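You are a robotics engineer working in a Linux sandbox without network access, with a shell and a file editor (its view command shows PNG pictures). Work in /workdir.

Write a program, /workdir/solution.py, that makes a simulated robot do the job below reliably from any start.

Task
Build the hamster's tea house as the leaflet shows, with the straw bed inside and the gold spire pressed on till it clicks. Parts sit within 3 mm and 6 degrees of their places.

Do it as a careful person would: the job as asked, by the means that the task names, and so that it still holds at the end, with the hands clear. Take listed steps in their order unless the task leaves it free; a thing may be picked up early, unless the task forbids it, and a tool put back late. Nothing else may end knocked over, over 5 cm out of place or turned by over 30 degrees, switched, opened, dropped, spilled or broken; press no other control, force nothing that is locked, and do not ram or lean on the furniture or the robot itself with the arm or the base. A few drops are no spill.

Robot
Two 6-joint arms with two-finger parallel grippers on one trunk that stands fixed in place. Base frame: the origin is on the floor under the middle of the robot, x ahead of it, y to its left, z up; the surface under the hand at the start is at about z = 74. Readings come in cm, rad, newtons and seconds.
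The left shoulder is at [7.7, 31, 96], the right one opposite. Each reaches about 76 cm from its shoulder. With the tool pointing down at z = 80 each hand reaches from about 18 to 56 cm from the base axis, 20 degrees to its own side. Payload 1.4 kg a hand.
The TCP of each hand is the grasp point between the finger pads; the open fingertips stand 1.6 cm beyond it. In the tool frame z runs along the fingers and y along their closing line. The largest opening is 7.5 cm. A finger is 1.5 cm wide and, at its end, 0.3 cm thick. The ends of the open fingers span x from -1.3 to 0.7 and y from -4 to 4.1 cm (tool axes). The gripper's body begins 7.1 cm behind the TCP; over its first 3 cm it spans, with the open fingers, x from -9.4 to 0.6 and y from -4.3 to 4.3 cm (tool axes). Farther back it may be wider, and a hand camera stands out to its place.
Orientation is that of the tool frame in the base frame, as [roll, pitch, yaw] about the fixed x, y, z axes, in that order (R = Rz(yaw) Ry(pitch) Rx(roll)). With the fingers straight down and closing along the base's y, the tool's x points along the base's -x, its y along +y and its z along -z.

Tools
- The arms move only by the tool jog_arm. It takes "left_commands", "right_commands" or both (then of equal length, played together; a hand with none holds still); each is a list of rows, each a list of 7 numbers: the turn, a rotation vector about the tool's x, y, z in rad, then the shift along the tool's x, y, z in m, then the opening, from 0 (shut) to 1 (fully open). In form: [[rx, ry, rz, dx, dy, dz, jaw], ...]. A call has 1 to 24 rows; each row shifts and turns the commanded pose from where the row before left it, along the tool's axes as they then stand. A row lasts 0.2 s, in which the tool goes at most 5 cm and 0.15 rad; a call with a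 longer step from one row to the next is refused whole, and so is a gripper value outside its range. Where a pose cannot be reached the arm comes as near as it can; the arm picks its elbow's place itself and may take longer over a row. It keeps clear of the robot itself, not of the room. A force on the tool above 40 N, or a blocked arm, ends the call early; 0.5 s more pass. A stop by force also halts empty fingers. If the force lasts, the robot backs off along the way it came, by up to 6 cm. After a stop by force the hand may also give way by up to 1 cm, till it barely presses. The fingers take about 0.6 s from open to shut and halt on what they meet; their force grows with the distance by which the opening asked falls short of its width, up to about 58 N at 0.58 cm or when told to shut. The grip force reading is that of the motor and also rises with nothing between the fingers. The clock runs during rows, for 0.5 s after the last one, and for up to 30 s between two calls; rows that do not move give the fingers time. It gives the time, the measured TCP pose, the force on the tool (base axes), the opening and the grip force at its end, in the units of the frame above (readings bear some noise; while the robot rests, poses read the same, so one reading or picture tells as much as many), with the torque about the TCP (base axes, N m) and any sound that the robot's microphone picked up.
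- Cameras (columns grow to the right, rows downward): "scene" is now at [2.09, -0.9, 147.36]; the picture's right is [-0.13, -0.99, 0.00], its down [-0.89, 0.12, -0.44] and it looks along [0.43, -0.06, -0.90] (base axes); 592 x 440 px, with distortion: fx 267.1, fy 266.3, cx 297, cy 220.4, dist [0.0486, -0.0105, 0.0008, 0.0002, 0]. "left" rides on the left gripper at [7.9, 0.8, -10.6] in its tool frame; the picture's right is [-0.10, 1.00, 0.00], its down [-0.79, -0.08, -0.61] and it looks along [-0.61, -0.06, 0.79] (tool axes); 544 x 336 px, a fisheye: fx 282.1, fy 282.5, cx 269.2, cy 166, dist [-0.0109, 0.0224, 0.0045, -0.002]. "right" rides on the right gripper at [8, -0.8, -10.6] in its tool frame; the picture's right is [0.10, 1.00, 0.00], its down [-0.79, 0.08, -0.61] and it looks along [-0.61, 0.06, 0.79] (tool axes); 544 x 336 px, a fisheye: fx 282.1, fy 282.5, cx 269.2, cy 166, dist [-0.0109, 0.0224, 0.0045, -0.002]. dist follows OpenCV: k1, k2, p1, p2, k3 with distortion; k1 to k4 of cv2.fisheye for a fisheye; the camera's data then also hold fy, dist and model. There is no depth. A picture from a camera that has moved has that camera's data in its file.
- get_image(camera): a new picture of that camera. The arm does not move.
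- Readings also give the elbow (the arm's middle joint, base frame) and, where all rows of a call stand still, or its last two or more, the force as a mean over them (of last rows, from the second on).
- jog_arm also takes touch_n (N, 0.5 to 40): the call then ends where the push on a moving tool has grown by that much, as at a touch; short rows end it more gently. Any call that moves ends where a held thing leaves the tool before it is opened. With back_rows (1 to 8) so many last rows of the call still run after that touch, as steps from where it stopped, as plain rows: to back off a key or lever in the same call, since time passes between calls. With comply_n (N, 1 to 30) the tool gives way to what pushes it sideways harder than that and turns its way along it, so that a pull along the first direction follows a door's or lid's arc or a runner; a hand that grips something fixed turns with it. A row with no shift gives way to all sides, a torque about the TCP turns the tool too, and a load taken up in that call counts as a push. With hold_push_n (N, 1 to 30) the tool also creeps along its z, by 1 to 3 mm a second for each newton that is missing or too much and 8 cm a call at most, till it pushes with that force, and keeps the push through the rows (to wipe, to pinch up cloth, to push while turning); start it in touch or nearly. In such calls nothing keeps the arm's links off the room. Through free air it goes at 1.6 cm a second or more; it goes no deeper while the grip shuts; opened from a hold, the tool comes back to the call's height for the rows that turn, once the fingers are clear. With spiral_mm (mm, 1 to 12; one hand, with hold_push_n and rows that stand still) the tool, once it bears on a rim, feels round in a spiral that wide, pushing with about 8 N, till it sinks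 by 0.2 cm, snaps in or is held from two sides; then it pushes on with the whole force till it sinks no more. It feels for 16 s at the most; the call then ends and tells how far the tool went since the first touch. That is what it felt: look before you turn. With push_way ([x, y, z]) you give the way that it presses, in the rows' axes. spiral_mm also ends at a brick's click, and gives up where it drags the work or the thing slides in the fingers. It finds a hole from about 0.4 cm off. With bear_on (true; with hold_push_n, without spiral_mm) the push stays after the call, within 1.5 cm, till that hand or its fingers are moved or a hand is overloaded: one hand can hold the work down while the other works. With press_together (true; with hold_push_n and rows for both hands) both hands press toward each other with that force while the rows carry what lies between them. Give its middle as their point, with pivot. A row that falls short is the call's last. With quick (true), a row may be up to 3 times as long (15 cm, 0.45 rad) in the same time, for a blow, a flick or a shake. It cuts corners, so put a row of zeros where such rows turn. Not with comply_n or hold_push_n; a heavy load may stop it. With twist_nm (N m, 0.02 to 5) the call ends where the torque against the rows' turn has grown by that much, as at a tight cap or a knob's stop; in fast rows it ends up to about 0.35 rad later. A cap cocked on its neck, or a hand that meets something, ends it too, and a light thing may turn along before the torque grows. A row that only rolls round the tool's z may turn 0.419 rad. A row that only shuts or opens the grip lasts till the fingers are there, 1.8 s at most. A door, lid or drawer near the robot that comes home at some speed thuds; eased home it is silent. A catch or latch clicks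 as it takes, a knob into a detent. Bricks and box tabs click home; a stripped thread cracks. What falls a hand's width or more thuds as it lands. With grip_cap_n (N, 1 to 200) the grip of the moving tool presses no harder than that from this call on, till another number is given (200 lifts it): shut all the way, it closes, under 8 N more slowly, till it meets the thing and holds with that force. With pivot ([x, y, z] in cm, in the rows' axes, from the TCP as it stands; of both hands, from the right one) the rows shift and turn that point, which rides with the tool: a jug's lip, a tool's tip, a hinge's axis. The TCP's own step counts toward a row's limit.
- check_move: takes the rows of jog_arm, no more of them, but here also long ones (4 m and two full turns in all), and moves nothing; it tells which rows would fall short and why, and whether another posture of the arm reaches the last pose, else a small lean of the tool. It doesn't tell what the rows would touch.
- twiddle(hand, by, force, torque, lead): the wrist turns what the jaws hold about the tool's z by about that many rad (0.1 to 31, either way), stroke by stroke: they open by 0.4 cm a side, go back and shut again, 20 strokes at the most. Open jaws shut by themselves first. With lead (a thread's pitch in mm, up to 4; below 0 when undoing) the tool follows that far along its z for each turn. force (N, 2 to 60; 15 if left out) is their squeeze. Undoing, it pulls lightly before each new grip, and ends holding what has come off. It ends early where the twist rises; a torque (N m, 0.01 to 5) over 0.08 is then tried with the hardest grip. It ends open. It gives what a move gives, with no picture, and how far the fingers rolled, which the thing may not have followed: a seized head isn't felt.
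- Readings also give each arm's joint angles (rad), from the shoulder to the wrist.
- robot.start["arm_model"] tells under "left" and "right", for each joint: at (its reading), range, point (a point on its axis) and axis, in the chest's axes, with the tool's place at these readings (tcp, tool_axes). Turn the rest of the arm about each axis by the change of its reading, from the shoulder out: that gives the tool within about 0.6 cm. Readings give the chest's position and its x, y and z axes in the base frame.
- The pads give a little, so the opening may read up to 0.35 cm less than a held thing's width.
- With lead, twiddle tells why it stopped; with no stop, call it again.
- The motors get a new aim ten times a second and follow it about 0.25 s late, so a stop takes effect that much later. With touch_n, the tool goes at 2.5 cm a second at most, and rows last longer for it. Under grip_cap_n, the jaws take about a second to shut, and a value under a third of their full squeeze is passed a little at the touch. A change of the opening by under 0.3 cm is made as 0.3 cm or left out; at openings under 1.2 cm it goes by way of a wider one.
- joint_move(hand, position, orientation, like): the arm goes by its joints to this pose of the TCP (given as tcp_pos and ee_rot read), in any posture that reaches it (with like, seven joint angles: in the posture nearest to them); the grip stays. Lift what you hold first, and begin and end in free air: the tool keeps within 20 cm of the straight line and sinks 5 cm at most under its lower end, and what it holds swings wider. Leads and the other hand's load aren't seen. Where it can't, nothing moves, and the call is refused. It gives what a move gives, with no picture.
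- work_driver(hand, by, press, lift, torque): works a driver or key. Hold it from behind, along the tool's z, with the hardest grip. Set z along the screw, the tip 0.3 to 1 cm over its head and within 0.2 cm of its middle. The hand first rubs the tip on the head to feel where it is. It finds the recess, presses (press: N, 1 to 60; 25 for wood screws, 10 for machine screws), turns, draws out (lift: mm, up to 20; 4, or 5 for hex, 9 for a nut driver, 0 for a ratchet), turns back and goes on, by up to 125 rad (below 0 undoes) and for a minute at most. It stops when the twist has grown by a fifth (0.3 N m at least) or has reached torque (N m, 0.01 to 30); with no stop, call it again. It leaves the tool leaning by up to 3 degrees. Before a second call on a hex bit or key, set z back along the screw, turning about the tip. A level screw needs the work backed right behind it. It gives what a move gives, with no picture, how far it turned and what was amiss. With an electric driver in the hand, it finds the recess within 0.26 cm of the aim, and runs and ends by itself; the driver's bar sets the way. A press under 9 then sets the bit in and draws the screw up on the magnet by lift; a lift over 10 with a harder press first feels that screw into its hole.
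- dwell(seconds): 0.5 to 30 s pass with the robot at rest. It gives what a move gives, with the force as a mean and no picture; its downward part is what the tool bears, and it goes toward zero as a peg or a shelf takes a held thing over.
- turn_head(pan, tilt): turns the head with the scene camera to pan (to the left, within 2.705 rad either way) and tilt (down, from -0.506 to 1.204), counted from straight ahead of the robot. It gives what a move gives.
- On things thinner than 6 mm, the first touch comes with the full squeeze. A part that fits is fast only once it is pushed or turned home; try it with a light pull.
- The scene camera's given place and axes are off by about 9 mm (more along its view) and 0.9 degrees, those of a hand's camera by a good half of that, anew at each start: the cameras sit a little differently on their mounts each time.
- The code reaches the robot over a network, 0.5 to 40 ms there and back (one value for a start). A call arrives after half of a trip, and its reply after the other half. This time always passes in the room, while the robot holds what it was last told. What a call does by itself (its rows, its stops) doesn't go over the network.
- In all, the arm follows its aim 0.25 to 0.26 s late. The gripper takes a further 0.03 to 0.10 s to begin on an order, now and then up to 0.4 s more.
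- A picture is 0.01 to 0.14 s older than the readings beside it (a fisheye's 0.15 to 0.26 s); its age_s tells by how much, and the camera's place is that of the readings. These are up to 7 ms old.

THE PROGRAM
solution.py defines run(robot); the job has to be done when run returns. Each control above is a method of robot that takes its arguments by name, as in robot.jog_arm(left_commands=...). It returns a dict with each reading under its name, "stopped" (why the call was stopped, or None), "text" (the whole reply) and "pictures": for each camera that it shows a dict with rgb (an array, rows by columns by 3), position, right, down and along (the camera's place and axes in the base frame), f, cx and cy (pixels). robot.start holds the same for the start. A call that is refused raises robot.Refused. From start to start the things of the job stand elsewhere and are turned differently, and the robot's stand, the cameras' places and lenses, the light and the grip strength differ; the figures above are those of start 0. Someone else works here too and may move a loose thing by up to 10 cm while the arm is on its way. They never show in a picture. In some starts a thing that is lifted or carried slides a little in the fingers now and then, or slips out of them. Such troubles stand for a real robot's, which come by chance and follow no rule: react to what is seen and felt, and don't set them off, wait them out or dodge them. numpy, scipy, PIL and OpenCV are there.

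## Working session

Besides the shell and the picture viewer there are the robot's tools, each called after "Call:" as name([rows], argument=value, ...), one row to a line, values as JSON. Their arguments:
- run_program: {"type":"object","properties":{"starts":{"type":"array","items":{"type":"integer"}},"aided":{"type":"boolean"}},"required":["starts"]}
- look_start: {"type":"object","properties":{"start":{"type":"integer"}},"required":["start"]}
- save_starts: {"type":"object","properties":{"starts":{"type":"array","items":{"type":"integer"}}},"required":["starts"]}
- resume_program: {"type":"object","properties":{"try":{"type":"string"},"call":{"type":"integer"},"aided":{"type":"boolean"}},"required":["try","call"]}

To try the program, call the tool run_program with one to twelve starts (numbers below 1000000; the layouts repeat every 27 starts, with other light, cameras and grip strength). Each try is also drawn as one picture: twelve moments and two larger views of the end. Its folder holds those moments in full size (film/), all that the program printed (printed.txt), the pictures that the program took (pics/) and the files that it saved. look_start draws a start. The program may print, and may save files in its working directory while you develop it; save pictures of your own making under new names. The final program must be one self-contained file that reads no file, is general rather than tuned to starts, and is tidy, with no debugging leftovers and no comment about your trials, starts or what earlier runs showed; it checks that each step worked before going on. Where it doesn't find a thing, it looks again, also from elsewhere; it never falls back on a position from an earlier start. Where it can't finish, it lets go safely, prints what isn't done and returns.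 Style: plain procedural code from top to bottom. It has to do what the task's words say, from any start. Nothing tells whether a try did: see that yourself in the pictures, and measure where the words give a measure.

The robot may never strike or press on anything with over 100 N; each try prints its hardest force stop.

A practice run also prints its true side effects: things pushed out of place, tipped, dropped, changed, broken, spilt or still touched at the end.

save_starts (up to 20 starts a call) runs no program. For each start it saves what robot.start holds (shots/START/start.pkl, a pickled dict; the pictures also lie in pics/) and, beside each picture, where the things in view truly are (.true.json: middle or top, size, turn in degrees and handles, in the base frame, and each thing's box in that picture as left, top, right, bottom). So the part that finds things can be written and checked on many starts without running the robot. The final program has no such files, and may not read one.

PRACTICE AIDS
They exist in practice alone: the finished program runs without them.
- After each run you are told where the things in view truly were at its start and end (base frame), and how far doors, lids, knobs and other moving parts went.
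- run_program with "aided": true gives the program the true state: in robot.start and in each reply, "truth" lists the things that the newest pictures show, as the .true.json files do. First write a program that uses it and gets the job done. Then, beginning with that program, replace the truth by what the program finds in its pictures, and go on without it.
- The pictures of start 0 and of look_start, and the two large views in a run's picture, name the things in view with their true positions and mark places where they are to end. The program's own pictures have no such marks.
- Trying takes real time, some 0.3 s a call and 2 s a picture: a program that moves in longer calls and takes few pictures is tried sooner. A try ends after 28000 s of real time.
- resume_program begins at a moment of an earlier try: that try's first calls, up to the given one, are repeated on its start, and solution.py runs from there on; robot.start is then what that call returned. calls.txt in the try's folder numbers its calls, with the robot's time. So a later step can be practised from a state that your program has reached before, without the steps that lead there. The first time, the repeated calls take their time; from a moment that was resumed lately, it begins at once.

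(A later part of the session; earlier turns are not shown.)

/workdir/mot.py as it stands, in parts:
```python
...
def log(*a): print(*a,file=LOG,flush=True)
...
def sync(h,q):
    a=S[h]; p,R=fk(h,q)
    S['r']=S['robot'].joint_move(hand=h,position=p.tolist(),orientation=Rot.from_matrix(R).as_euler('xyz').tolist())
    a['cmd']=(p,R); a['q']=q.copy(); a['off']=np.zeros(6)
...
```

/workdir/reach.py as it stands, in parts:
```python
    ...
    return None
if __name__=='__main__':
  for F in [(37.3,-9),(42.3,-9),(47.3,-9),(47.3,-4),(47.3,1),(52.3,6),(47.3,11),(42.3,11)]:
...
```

```bash
cd /workdir; ls runs/007_start0 runs/007_start0/pics | head -90 | tr '\n' ' '; grep -v "^right go.*spare" runs/007_start0/log.txt | cut -c1-170 | tail -32; grep STOP -B1 runs/007_start0/log.txt | cut -c1-250
```

```text
runs/007_start0: calls.txt film film.png log.txt pics printed.txt solution.py  runs/007_start0/pics: 000_left.json 000_left.png 000_right.json 000_right.png 000_scene.json 000_scene.png 007_right.json 007_right.png 011_right.json 011_right.png 016_right.json 016_right.png 021_right.json 021_right.png 026_right.json 026_right.png 031_right.json 031_right.png 036_right.json 036_right.png 040_right.json 040_right.png 045_right.json 045_right.png 050_right.json 050_right.png 055_right.json 055_right.png 060_right.json 060_right.png 065_right.json 065_right.png 071_right.json 071_right.png 076_right.json 076_right.png 081_right.json 081_right.png 086_right.json 086_right.png 091_right.json 091_right.png 096_right.json 096_right.png 104_left.json 104_left.png 109_left.json 109_left.png 113_left.json 113_left.png 118_left.json 118_left.png 122_left.json 122_left.png 127_left.json 127_left.png 132_left.json 132_left.png 136_left.json 136_left.png 140_left.json 140_left.png 142_left.json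 142_left.png 144_left.json 144_left.png 146_left.json 146_left.png 150_left.json 150_left.png left go [29.9 34.6 96.7] spare 5.03 err [-0.01 -0.02  0.  ] dq [ 1. -0.  0.  0. -2. -1.] F [-2.3, -0.8, -0.2] gap 7.5 t 121.9
left go [51.9 19.2 96.7] spare 5.47 err [ 0.06 -0.53 -0.15] dq [-8.  4.  0. -8. -6.  8.] F [-7.5, 1.9, -1.2] gap 7.5 t 124.6
left go [51.9 19.2 90.2] spare 8.55 err [ 0.14  0.41 -0.33] dq [  8.   4.   7. -11.   2. -10.] F [0.8, -0.9, 2.1] gap 7.5 t 126.1
left go [52.1 19.6 89.8] spare 8.65 err [0.08 0.03 0.05] dq [ 1. -0. -1. -2.  1. -2.] F [1.7, -0.9, 2.6] gap 7.5 t 126.8
left go [53.9 23.9 89.8] spare 16.37 err [-0.32  0.25 -0.44] dq [ 3.  4.  2. 13.  5. -3.] F [6.4, -1.6, 0.3] gap 7.5 t 128.4
left go [53.9 23.9 86.5] spare 17.54 err [-0.21 -0.01 -0.69] dq [-0. 14.  0.  3. -2. -6.] F [0.2, 0.2, 2.2] gap 7.5 t 129.8
left go [53.6 23.9 88.3] spare 16.73 err [ 0.19 -0.05 -0.11] dq [-1.  8. -5. -5.  2.  0.] F [0.5, 0.3, -2.7] gap 7.5 t 130.7
left go [37.  21.2 88.3] spare 16.63 err [ 0.06 -0.09  0.07] dq [-3. -4.  3. -6.  1. -4.] F [5.3, -0.7, 0.2] gap 7.5 t 132.6
left go [37.  21.2 88.3] spare 16.63 err [-0.33  0.2  -0.38] dq [ 4. 10.  2.  9.  1. 10.] F [-4.8, 1.6, -1.3] gap 7.5 t 133.8
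left go [36.7 21.4 88. ] spare 16.37 err [-0.08  0.03 -0.05] dq [ 0.  1.  0.  2. -0. -1.] F [-3.4, 0.7, -1.1] gap 7.5 t 134.5
left go [28.9 23.2 88. ] spare 12.37 err [-0.27  0.07 -0.01] dq [-2. -5.  7.  4.  2. -0.] F [3.9, -2.1, -0.2] gap 7.5 t 135.8
left go [28.9 23.2 87.8] spare 12.51 err [ 0.04  0.   -0.41] dq [  2.  14.   3. -11.  -3.  -3.] F [-4.3, 0.9, -0.5] gap 7.5 t 136.9
left go [29.  23.2 88.7] spare 11.63 err [-0.1   0.03  0.07] dq [ -1. -13.  10.  -5.   2.   1.] F [-0.1, 0.8, -2.5] gap 7.5 t 137.7
left go [32.1 24.3 88.7] spare 11.70 err [-0.35  0.05  0.04] dq [-1. -7.  6.  6. -1. 12.] F [3.9, -0.4, 0.8] gap 7.5 t 141.8
left go [32.1 24.3 88.7] spare 11.70 err [ 0.12 -0.03 -0.39] dq [ -0.  13.   3. -11.  -0. -10.] F [-4.0, 1.4, -0.8] gap 7.5 t 142.9
left go [32.2 24.3 88.4] spare 11.92 err [ 0.09  0.03 -0.01] dq [ 3.  0. -0. -3. -1. -2.] F [-2.2, 1.2, 0.5] gap 7.5 t 143.6
left go [35.4 17.2 88.4] spare 15.98 err [-0.18  0.05 -0.02] dq [-2. -4.  4.  3.  1. -9.] F [5.2, -0.7, 0.1] gap 7.5 t 146.7
left go [35.4 17.2 84.3] spare 14.08 err [0.16 0.22 0.49] dq [ -2. -13.  -7.  15.  21.   5.] F [-0.8, -0.4, 10.6] gap 7.5 t 148.1
left go [35.5 17.5 88. ] spare 15.74 err [ 0.5  -0.14  0.61] dq [  1. -14.  -4. -12.   2.   2.] F [-0.3, 0.0, -1.2] gap 7.5 t 149.0
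left go [26.2  7.1 88. ] spare 9.04 err [-0.27  0.05 -0.3 ] dq [-3.  3. 11. -6. -4.  5.] F [-3.8, 5.9, -0.2] gap 7.5 t 151.4
left go [26.2  7.1 80.8] spare 14.10 err [-0.25  0.28 -0.48] dq [ -1.   6.  15. -13.  -1.  -6.] F [0.6, -0.9, 2.0] gap 7.5 t 152.9
left go [26.   7.4 88. ] spare 8.97 err [ 0.12  0.01 -0.09] dq [  3.  -5.   8. -12.   0.  -3.] F [1.2, 0.0, -2.6] gap 7.5 t 154.2
left go [35.9 -3.5 88. ] spare 9.62 err [-0.15  0.09 -0.12] dq [-1.  1.  2.  4. -1. -3.] F [-4.8, 5.1, -1.0] gap 7.5 t 156.0
left go [35.9 -3.5 83. ] spare 11.26 err [-0.21  0.1  -0.52] dq [-2. 10.  3. -2.  0. -2.] F [1.2, -1.5, 1.0] gap 7.5 t 157.3
left go [40. 14. 92.] spare 15.68 err [0.12 0.07 0.27] dq [ 1. -5. -3.  2.  5.  7.] F [1.1, -1.4, -1.9] gap 7.5 t 160.6
left go [49.1 14.  89. ] spare 9.93 err [-0.22  0.26 -0.2 ] dq [ 5. -1.  8.  2. -6. -8.] F [-7.4, 1.0, -1.0] gap 4.5 t 162.3
left go [49.1 14.  82.5] spare 12.08 err [-0.05 -0.03 -0.2 ] dq [-0.  7. -5.  5. -3. -4.] F [0.7, 0.0, 2.5] gap 4.5 t 164.7
left grip 0 1.72 58.1 None
left go [49.1 14.  86. ] spare 11.04 err [-0.36 -0.07 -0.32] dq [-4.  1.  9.  1. -1.  5.] F [-1.9, -0.7, -3.8] gap 1.72 t 167.7
left go [45. 10. 94.] spare 9.24 err [-0.35 -0.03 -0.2 ] dq [-4. -3. 11.  1. -1.  5.] F [0.8, 0.9, -2.1] gap 1.72 t 169.5
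left go [40.  2. 97.] spare 6.74 err [-0.47 -0.15 -0.4 ] dq [-8.  3.  9.  4. -1. 11.] F [-5.3, 7.0, -3.0] gap 1.72 t 171.2
STOP None ['right hand out of reach, approached as far as the arm can: row 3 (row 3: the arm would meet the other arm; short by 2.6 cm and 0.0 rad)']
right go [39.1 -8.5 96. ] spare 15.59 err [-0.02  0.09 -0.41] dq [ 3. 12. -0.  0.  0.  9.] F [-5.1, -1.2, -1.4] gap 7.5 t 176.3
STOP None ['right hand out of reach, approached as far as the arm can: row 3 (row 3: the arm would meet the other arm; short by 2.6 cm and 0.0 rad)']
```

```bash
cd /workdir; cat > show.py <<'E'
import pickle,cv2,numpy as np,sys,json,glob
def pic(run,n):
    f=glob.glob(f'runs/{run}*/pics/{int(n):03d}_*.png')[0]
    P=json.load(open(f[:-3]+'json')); P={k:(np.array(v) if isinstance(v,list) else v) for k,v in P.items()}
    P['rgb']=cv2.imread(f)[...,::-1].copy(); P['cam']=f.split('_')[-1][:-4]; return P
def grid(ims,nc,out='v/a.png'):
    H=max(i.shape[0] for i in ims); W=max(i.shape[1] for i in ims)
    ims=[np.pad(i,((0,H-i.shape[0]),(0,W-i.shape[1]),(0,0))) for i in ims]
    while len(ims)%nc: ims.append(np.zeros_like(ims[0]))
    cv2.imwrite(out,np.vstack([np.hstack(ims[i:i+nc]) for i in range(0,len(ims),nc)]))
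if __name__=='__main__':
    # show.py run scale ncols n[:x0,y0,x1,y1 in the turned picture] ...
    run=sys.argv[1]; sc=float(sys.argv[2]); nc=int(sys.argv[3]); ims=[]
    for a in sys.argv[4:]:
        n,*c=a.split(':'); P=pic(run,n); im=P['rgb'][...,::-1]
        if P['cam']!='scene': im=im[::-1,::-1]
        if c: x0,y0,x1,y1=map(int,c[0].split(',')); im=im[y0:y1,x0:x1]
        im=cv2.resize(im,None,fx=sc,fy=sc,interpolation=cv2.INTER_CUBIC)
        cv2.putText(im,n,(5,20),0,0.6,(0,255,255),2); ims.append(im)
    grid(ims,nc)
E
python3 show.py 007 0.9 4 7 11 16 21 26 31 36 40 45 50 55 60 65 71 76 81 86 91 104 109 113 118 122 127 132 136 142 150
```

```text
(no output)
```

View /workdir/v/a.png

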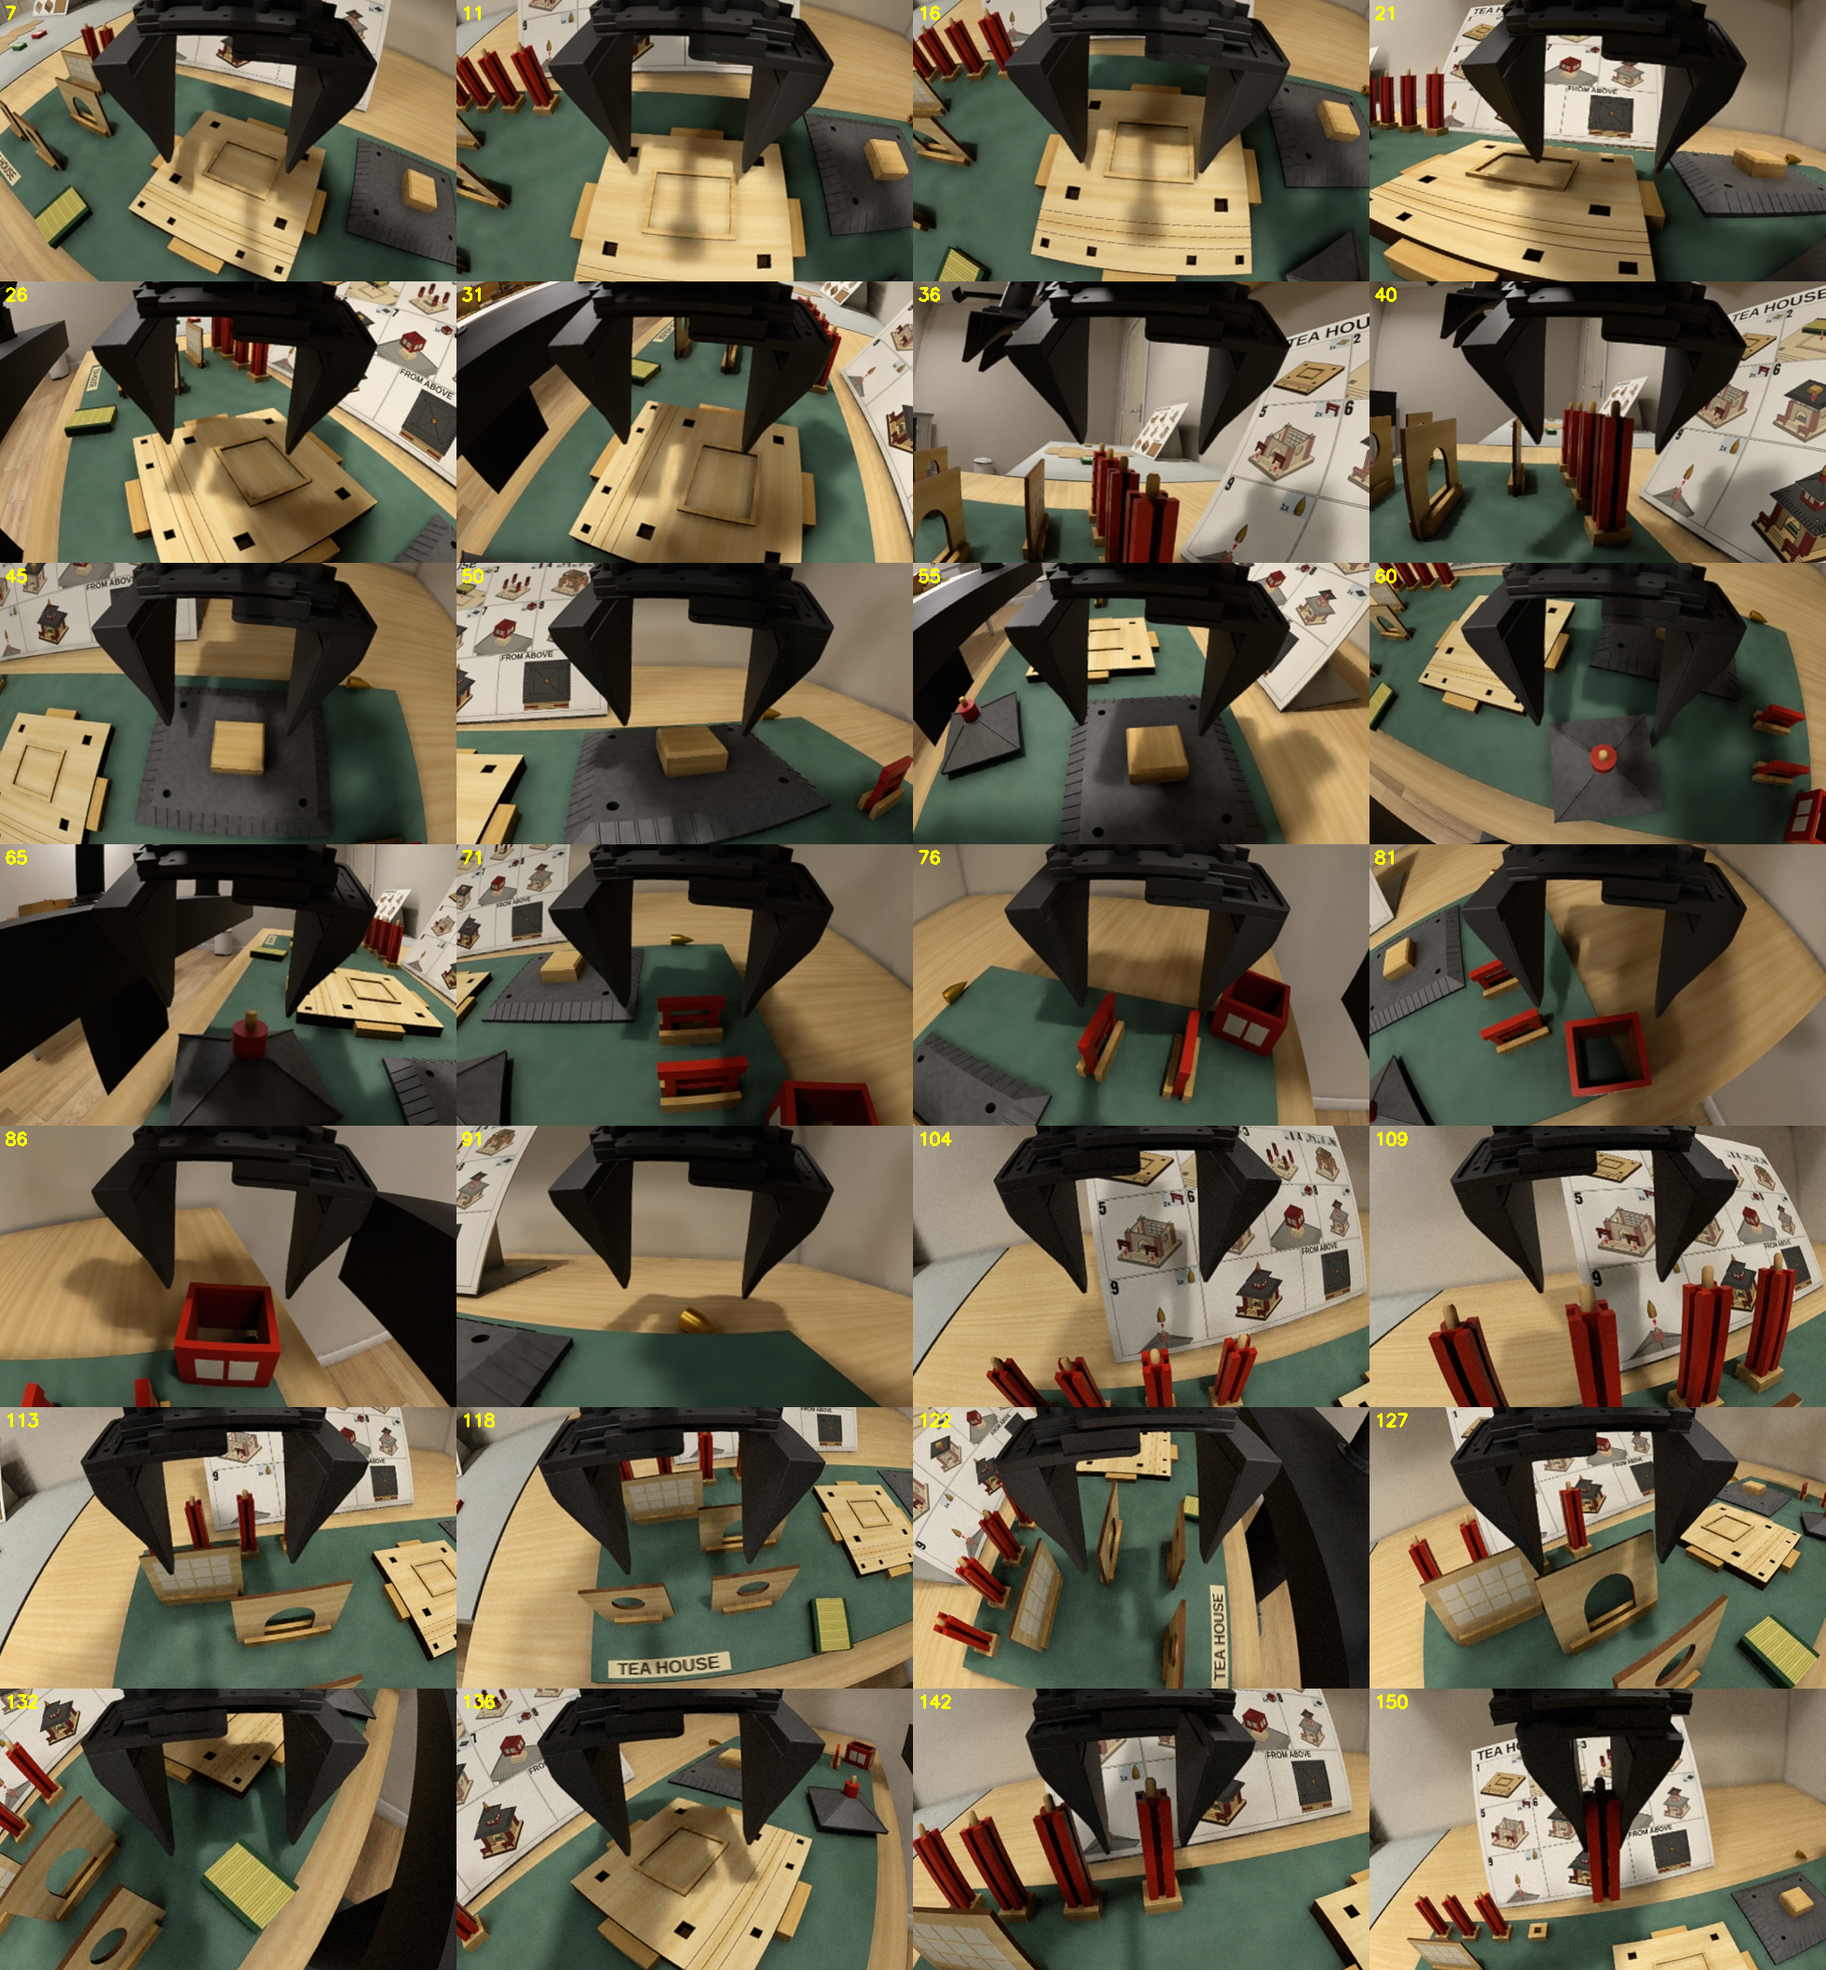

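```bash
cd /workdir; python3 show.py 007 4.5 3 36:210,190,340,336 109:160,180,290,326 150:200,190,330,336 21:220,160,350,306 65:230,180,360,326 50:220,170,350,316
```

```text
(no output)
```

View /workdir/v/a.png

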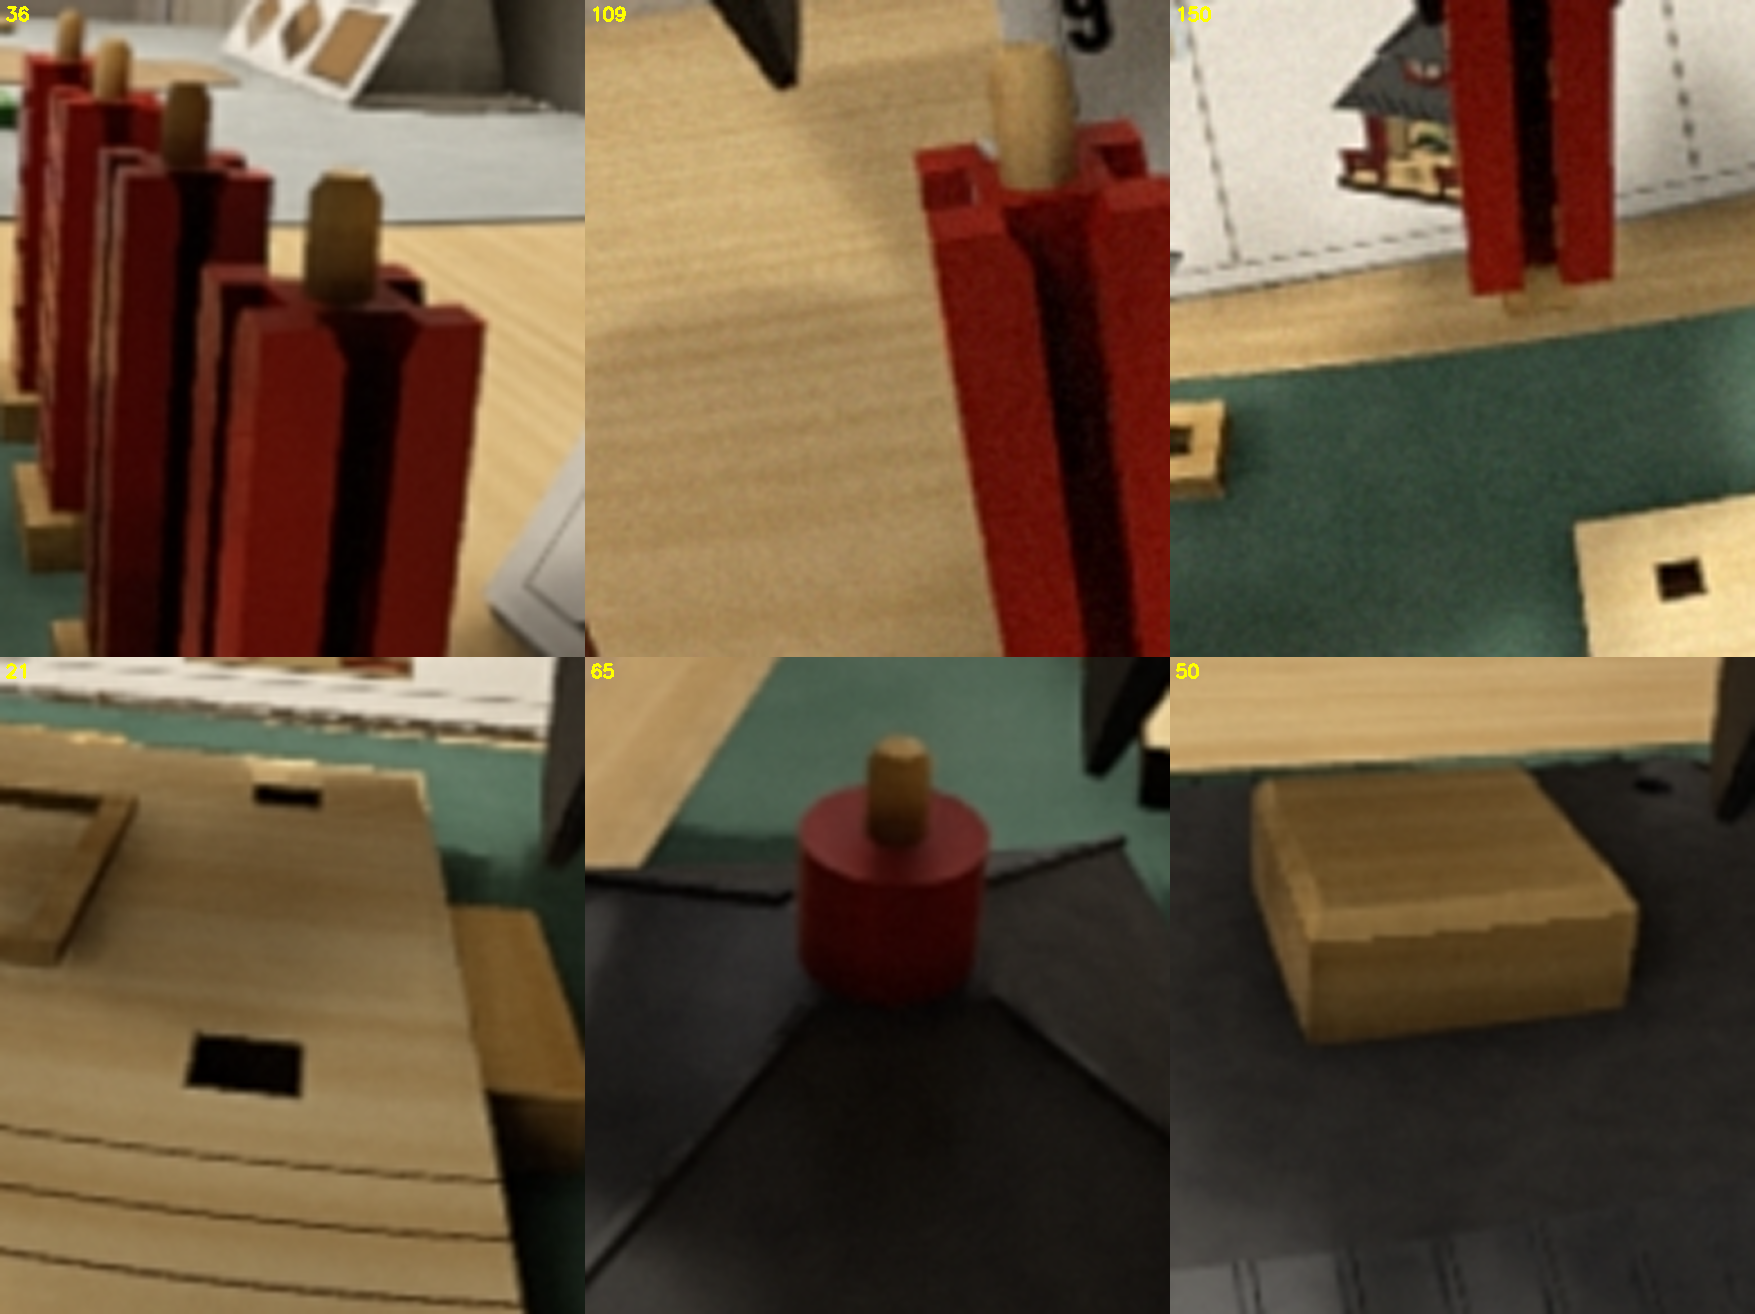

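```bash
cd /workdir
cat > rect.py <<'E'
from show import *
from kin2 import *
def proj(P,X,C=None,R=None):
    if C is None: C=P['position']; R=np.array([P['right'],P['down'],P['along']]).T
    Y=(X-C)@R; r=np.hypot(Y[...,0],Y[...,1])+1e-9; t=np.arctan2(r,Y[...,2]); k=P['dist']
    d=t*(1+k[0]*t**2+k[1]*t**4+k[2]*t**6+k[3]*t**8)
    return np.stack([P['f']*d*Y[...,0]/r+P['cx'],P['fy']*d*Y[...,1]/r+P['cy']],-1)
def rect(P,c,z,half,ppc,C=None,R=None):
    hx,hy=half if hasattr(half,'__len__') else (half,half)
    x=c[0]+hx-(np.arange(int(2*hx*ppc))+.5)/ppc; y=c[1]+hy-(np.arange(int(2*hy*ppc))+.5)/ppc
    X=np.stack([*np.meshgrid(x,y,indexing='ij'),np.full((len(x),len(y)),z)],-1)
    u=proj(P,X,C,R).astype('f4'); im=cv2.remap(P['rgb'][...,::-1],u[...,0],u[...,1],cv2.INTER_CUBIC)
    st=1 if ppc>25 else 5
    for v in range(-int(hx//st)*st,int(hx)+1,st):
        r=int((hx-v)*ppc); cv2.line(im,(0,r),(8,r),(0,255,255)); cv2.putText(im,str(v),(9,r+4),0,.4,(0,255,255))
    for v in range(-int(hy//st)*st,int(hy)+1,st):
        r=int((hy-v)*ppc); cv2.line(im,(r,0),(r,8),(0,255,255)); cv2.putText(im,str(v),(r-6,20),0,.4,(0,255,255))
    return im
if __name__=='__main__':
    grid([rect(pic('007',n),(37.3,-4),76.9,10,40) for n in (16,31)],2)
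E
python3 rect.py
```

```text
(no output)
```

View /workdir/v/a.png

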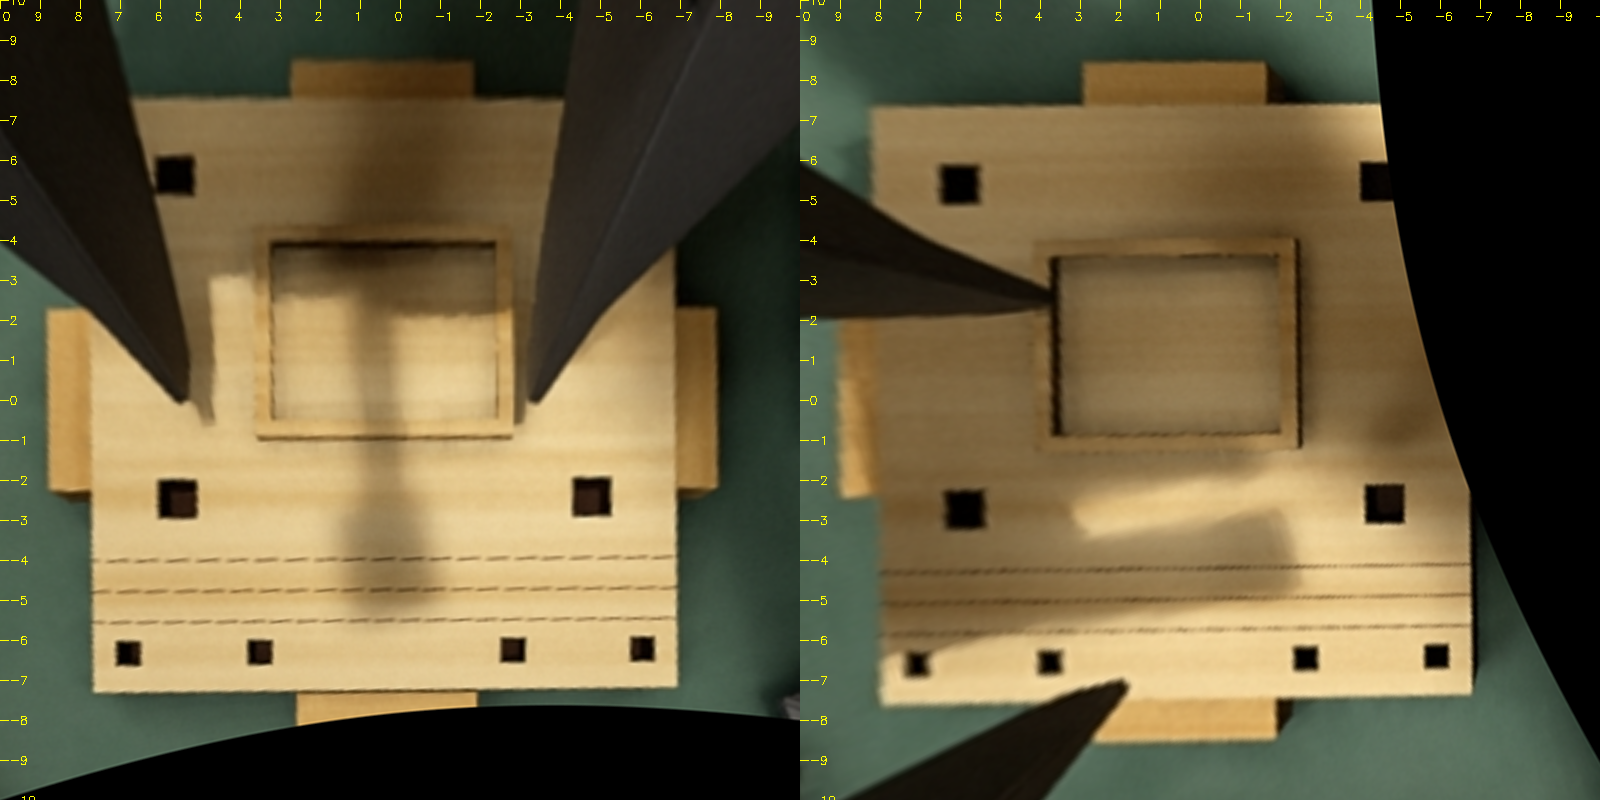

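```bash
cd /workdir; python3 - <<'E'
from show import *
ims=[]
for n in (104,142,91):
    P=pic('007',n); im=P['rgb'][::-1,::-1,::-1][:215,80:480]
    im=(255*(im/255.)**0.55).astype('u1'); im=cv2.resize(im,None,fx=3,fy=3,interpolation=cv2.INTER_CUBIC)
    for x in range(80,480,20): cv2.line(im,((x-80)*3,0),((x-80)*3,6),(0,255,255)); cv2.putText(im,str(x),((x-80)*3-10,18),0,.4,(0,255,255))
    for y in range(0,215,20): cv2.line(im,(0,y*3),(6,y*3),(0,255,255)); cv2.putText(im,str(y),(8,y*3+4),0,.4,(0,255,255))
    ims.append(im)
grid(ims,1)
E
```

```text
(no output)
```

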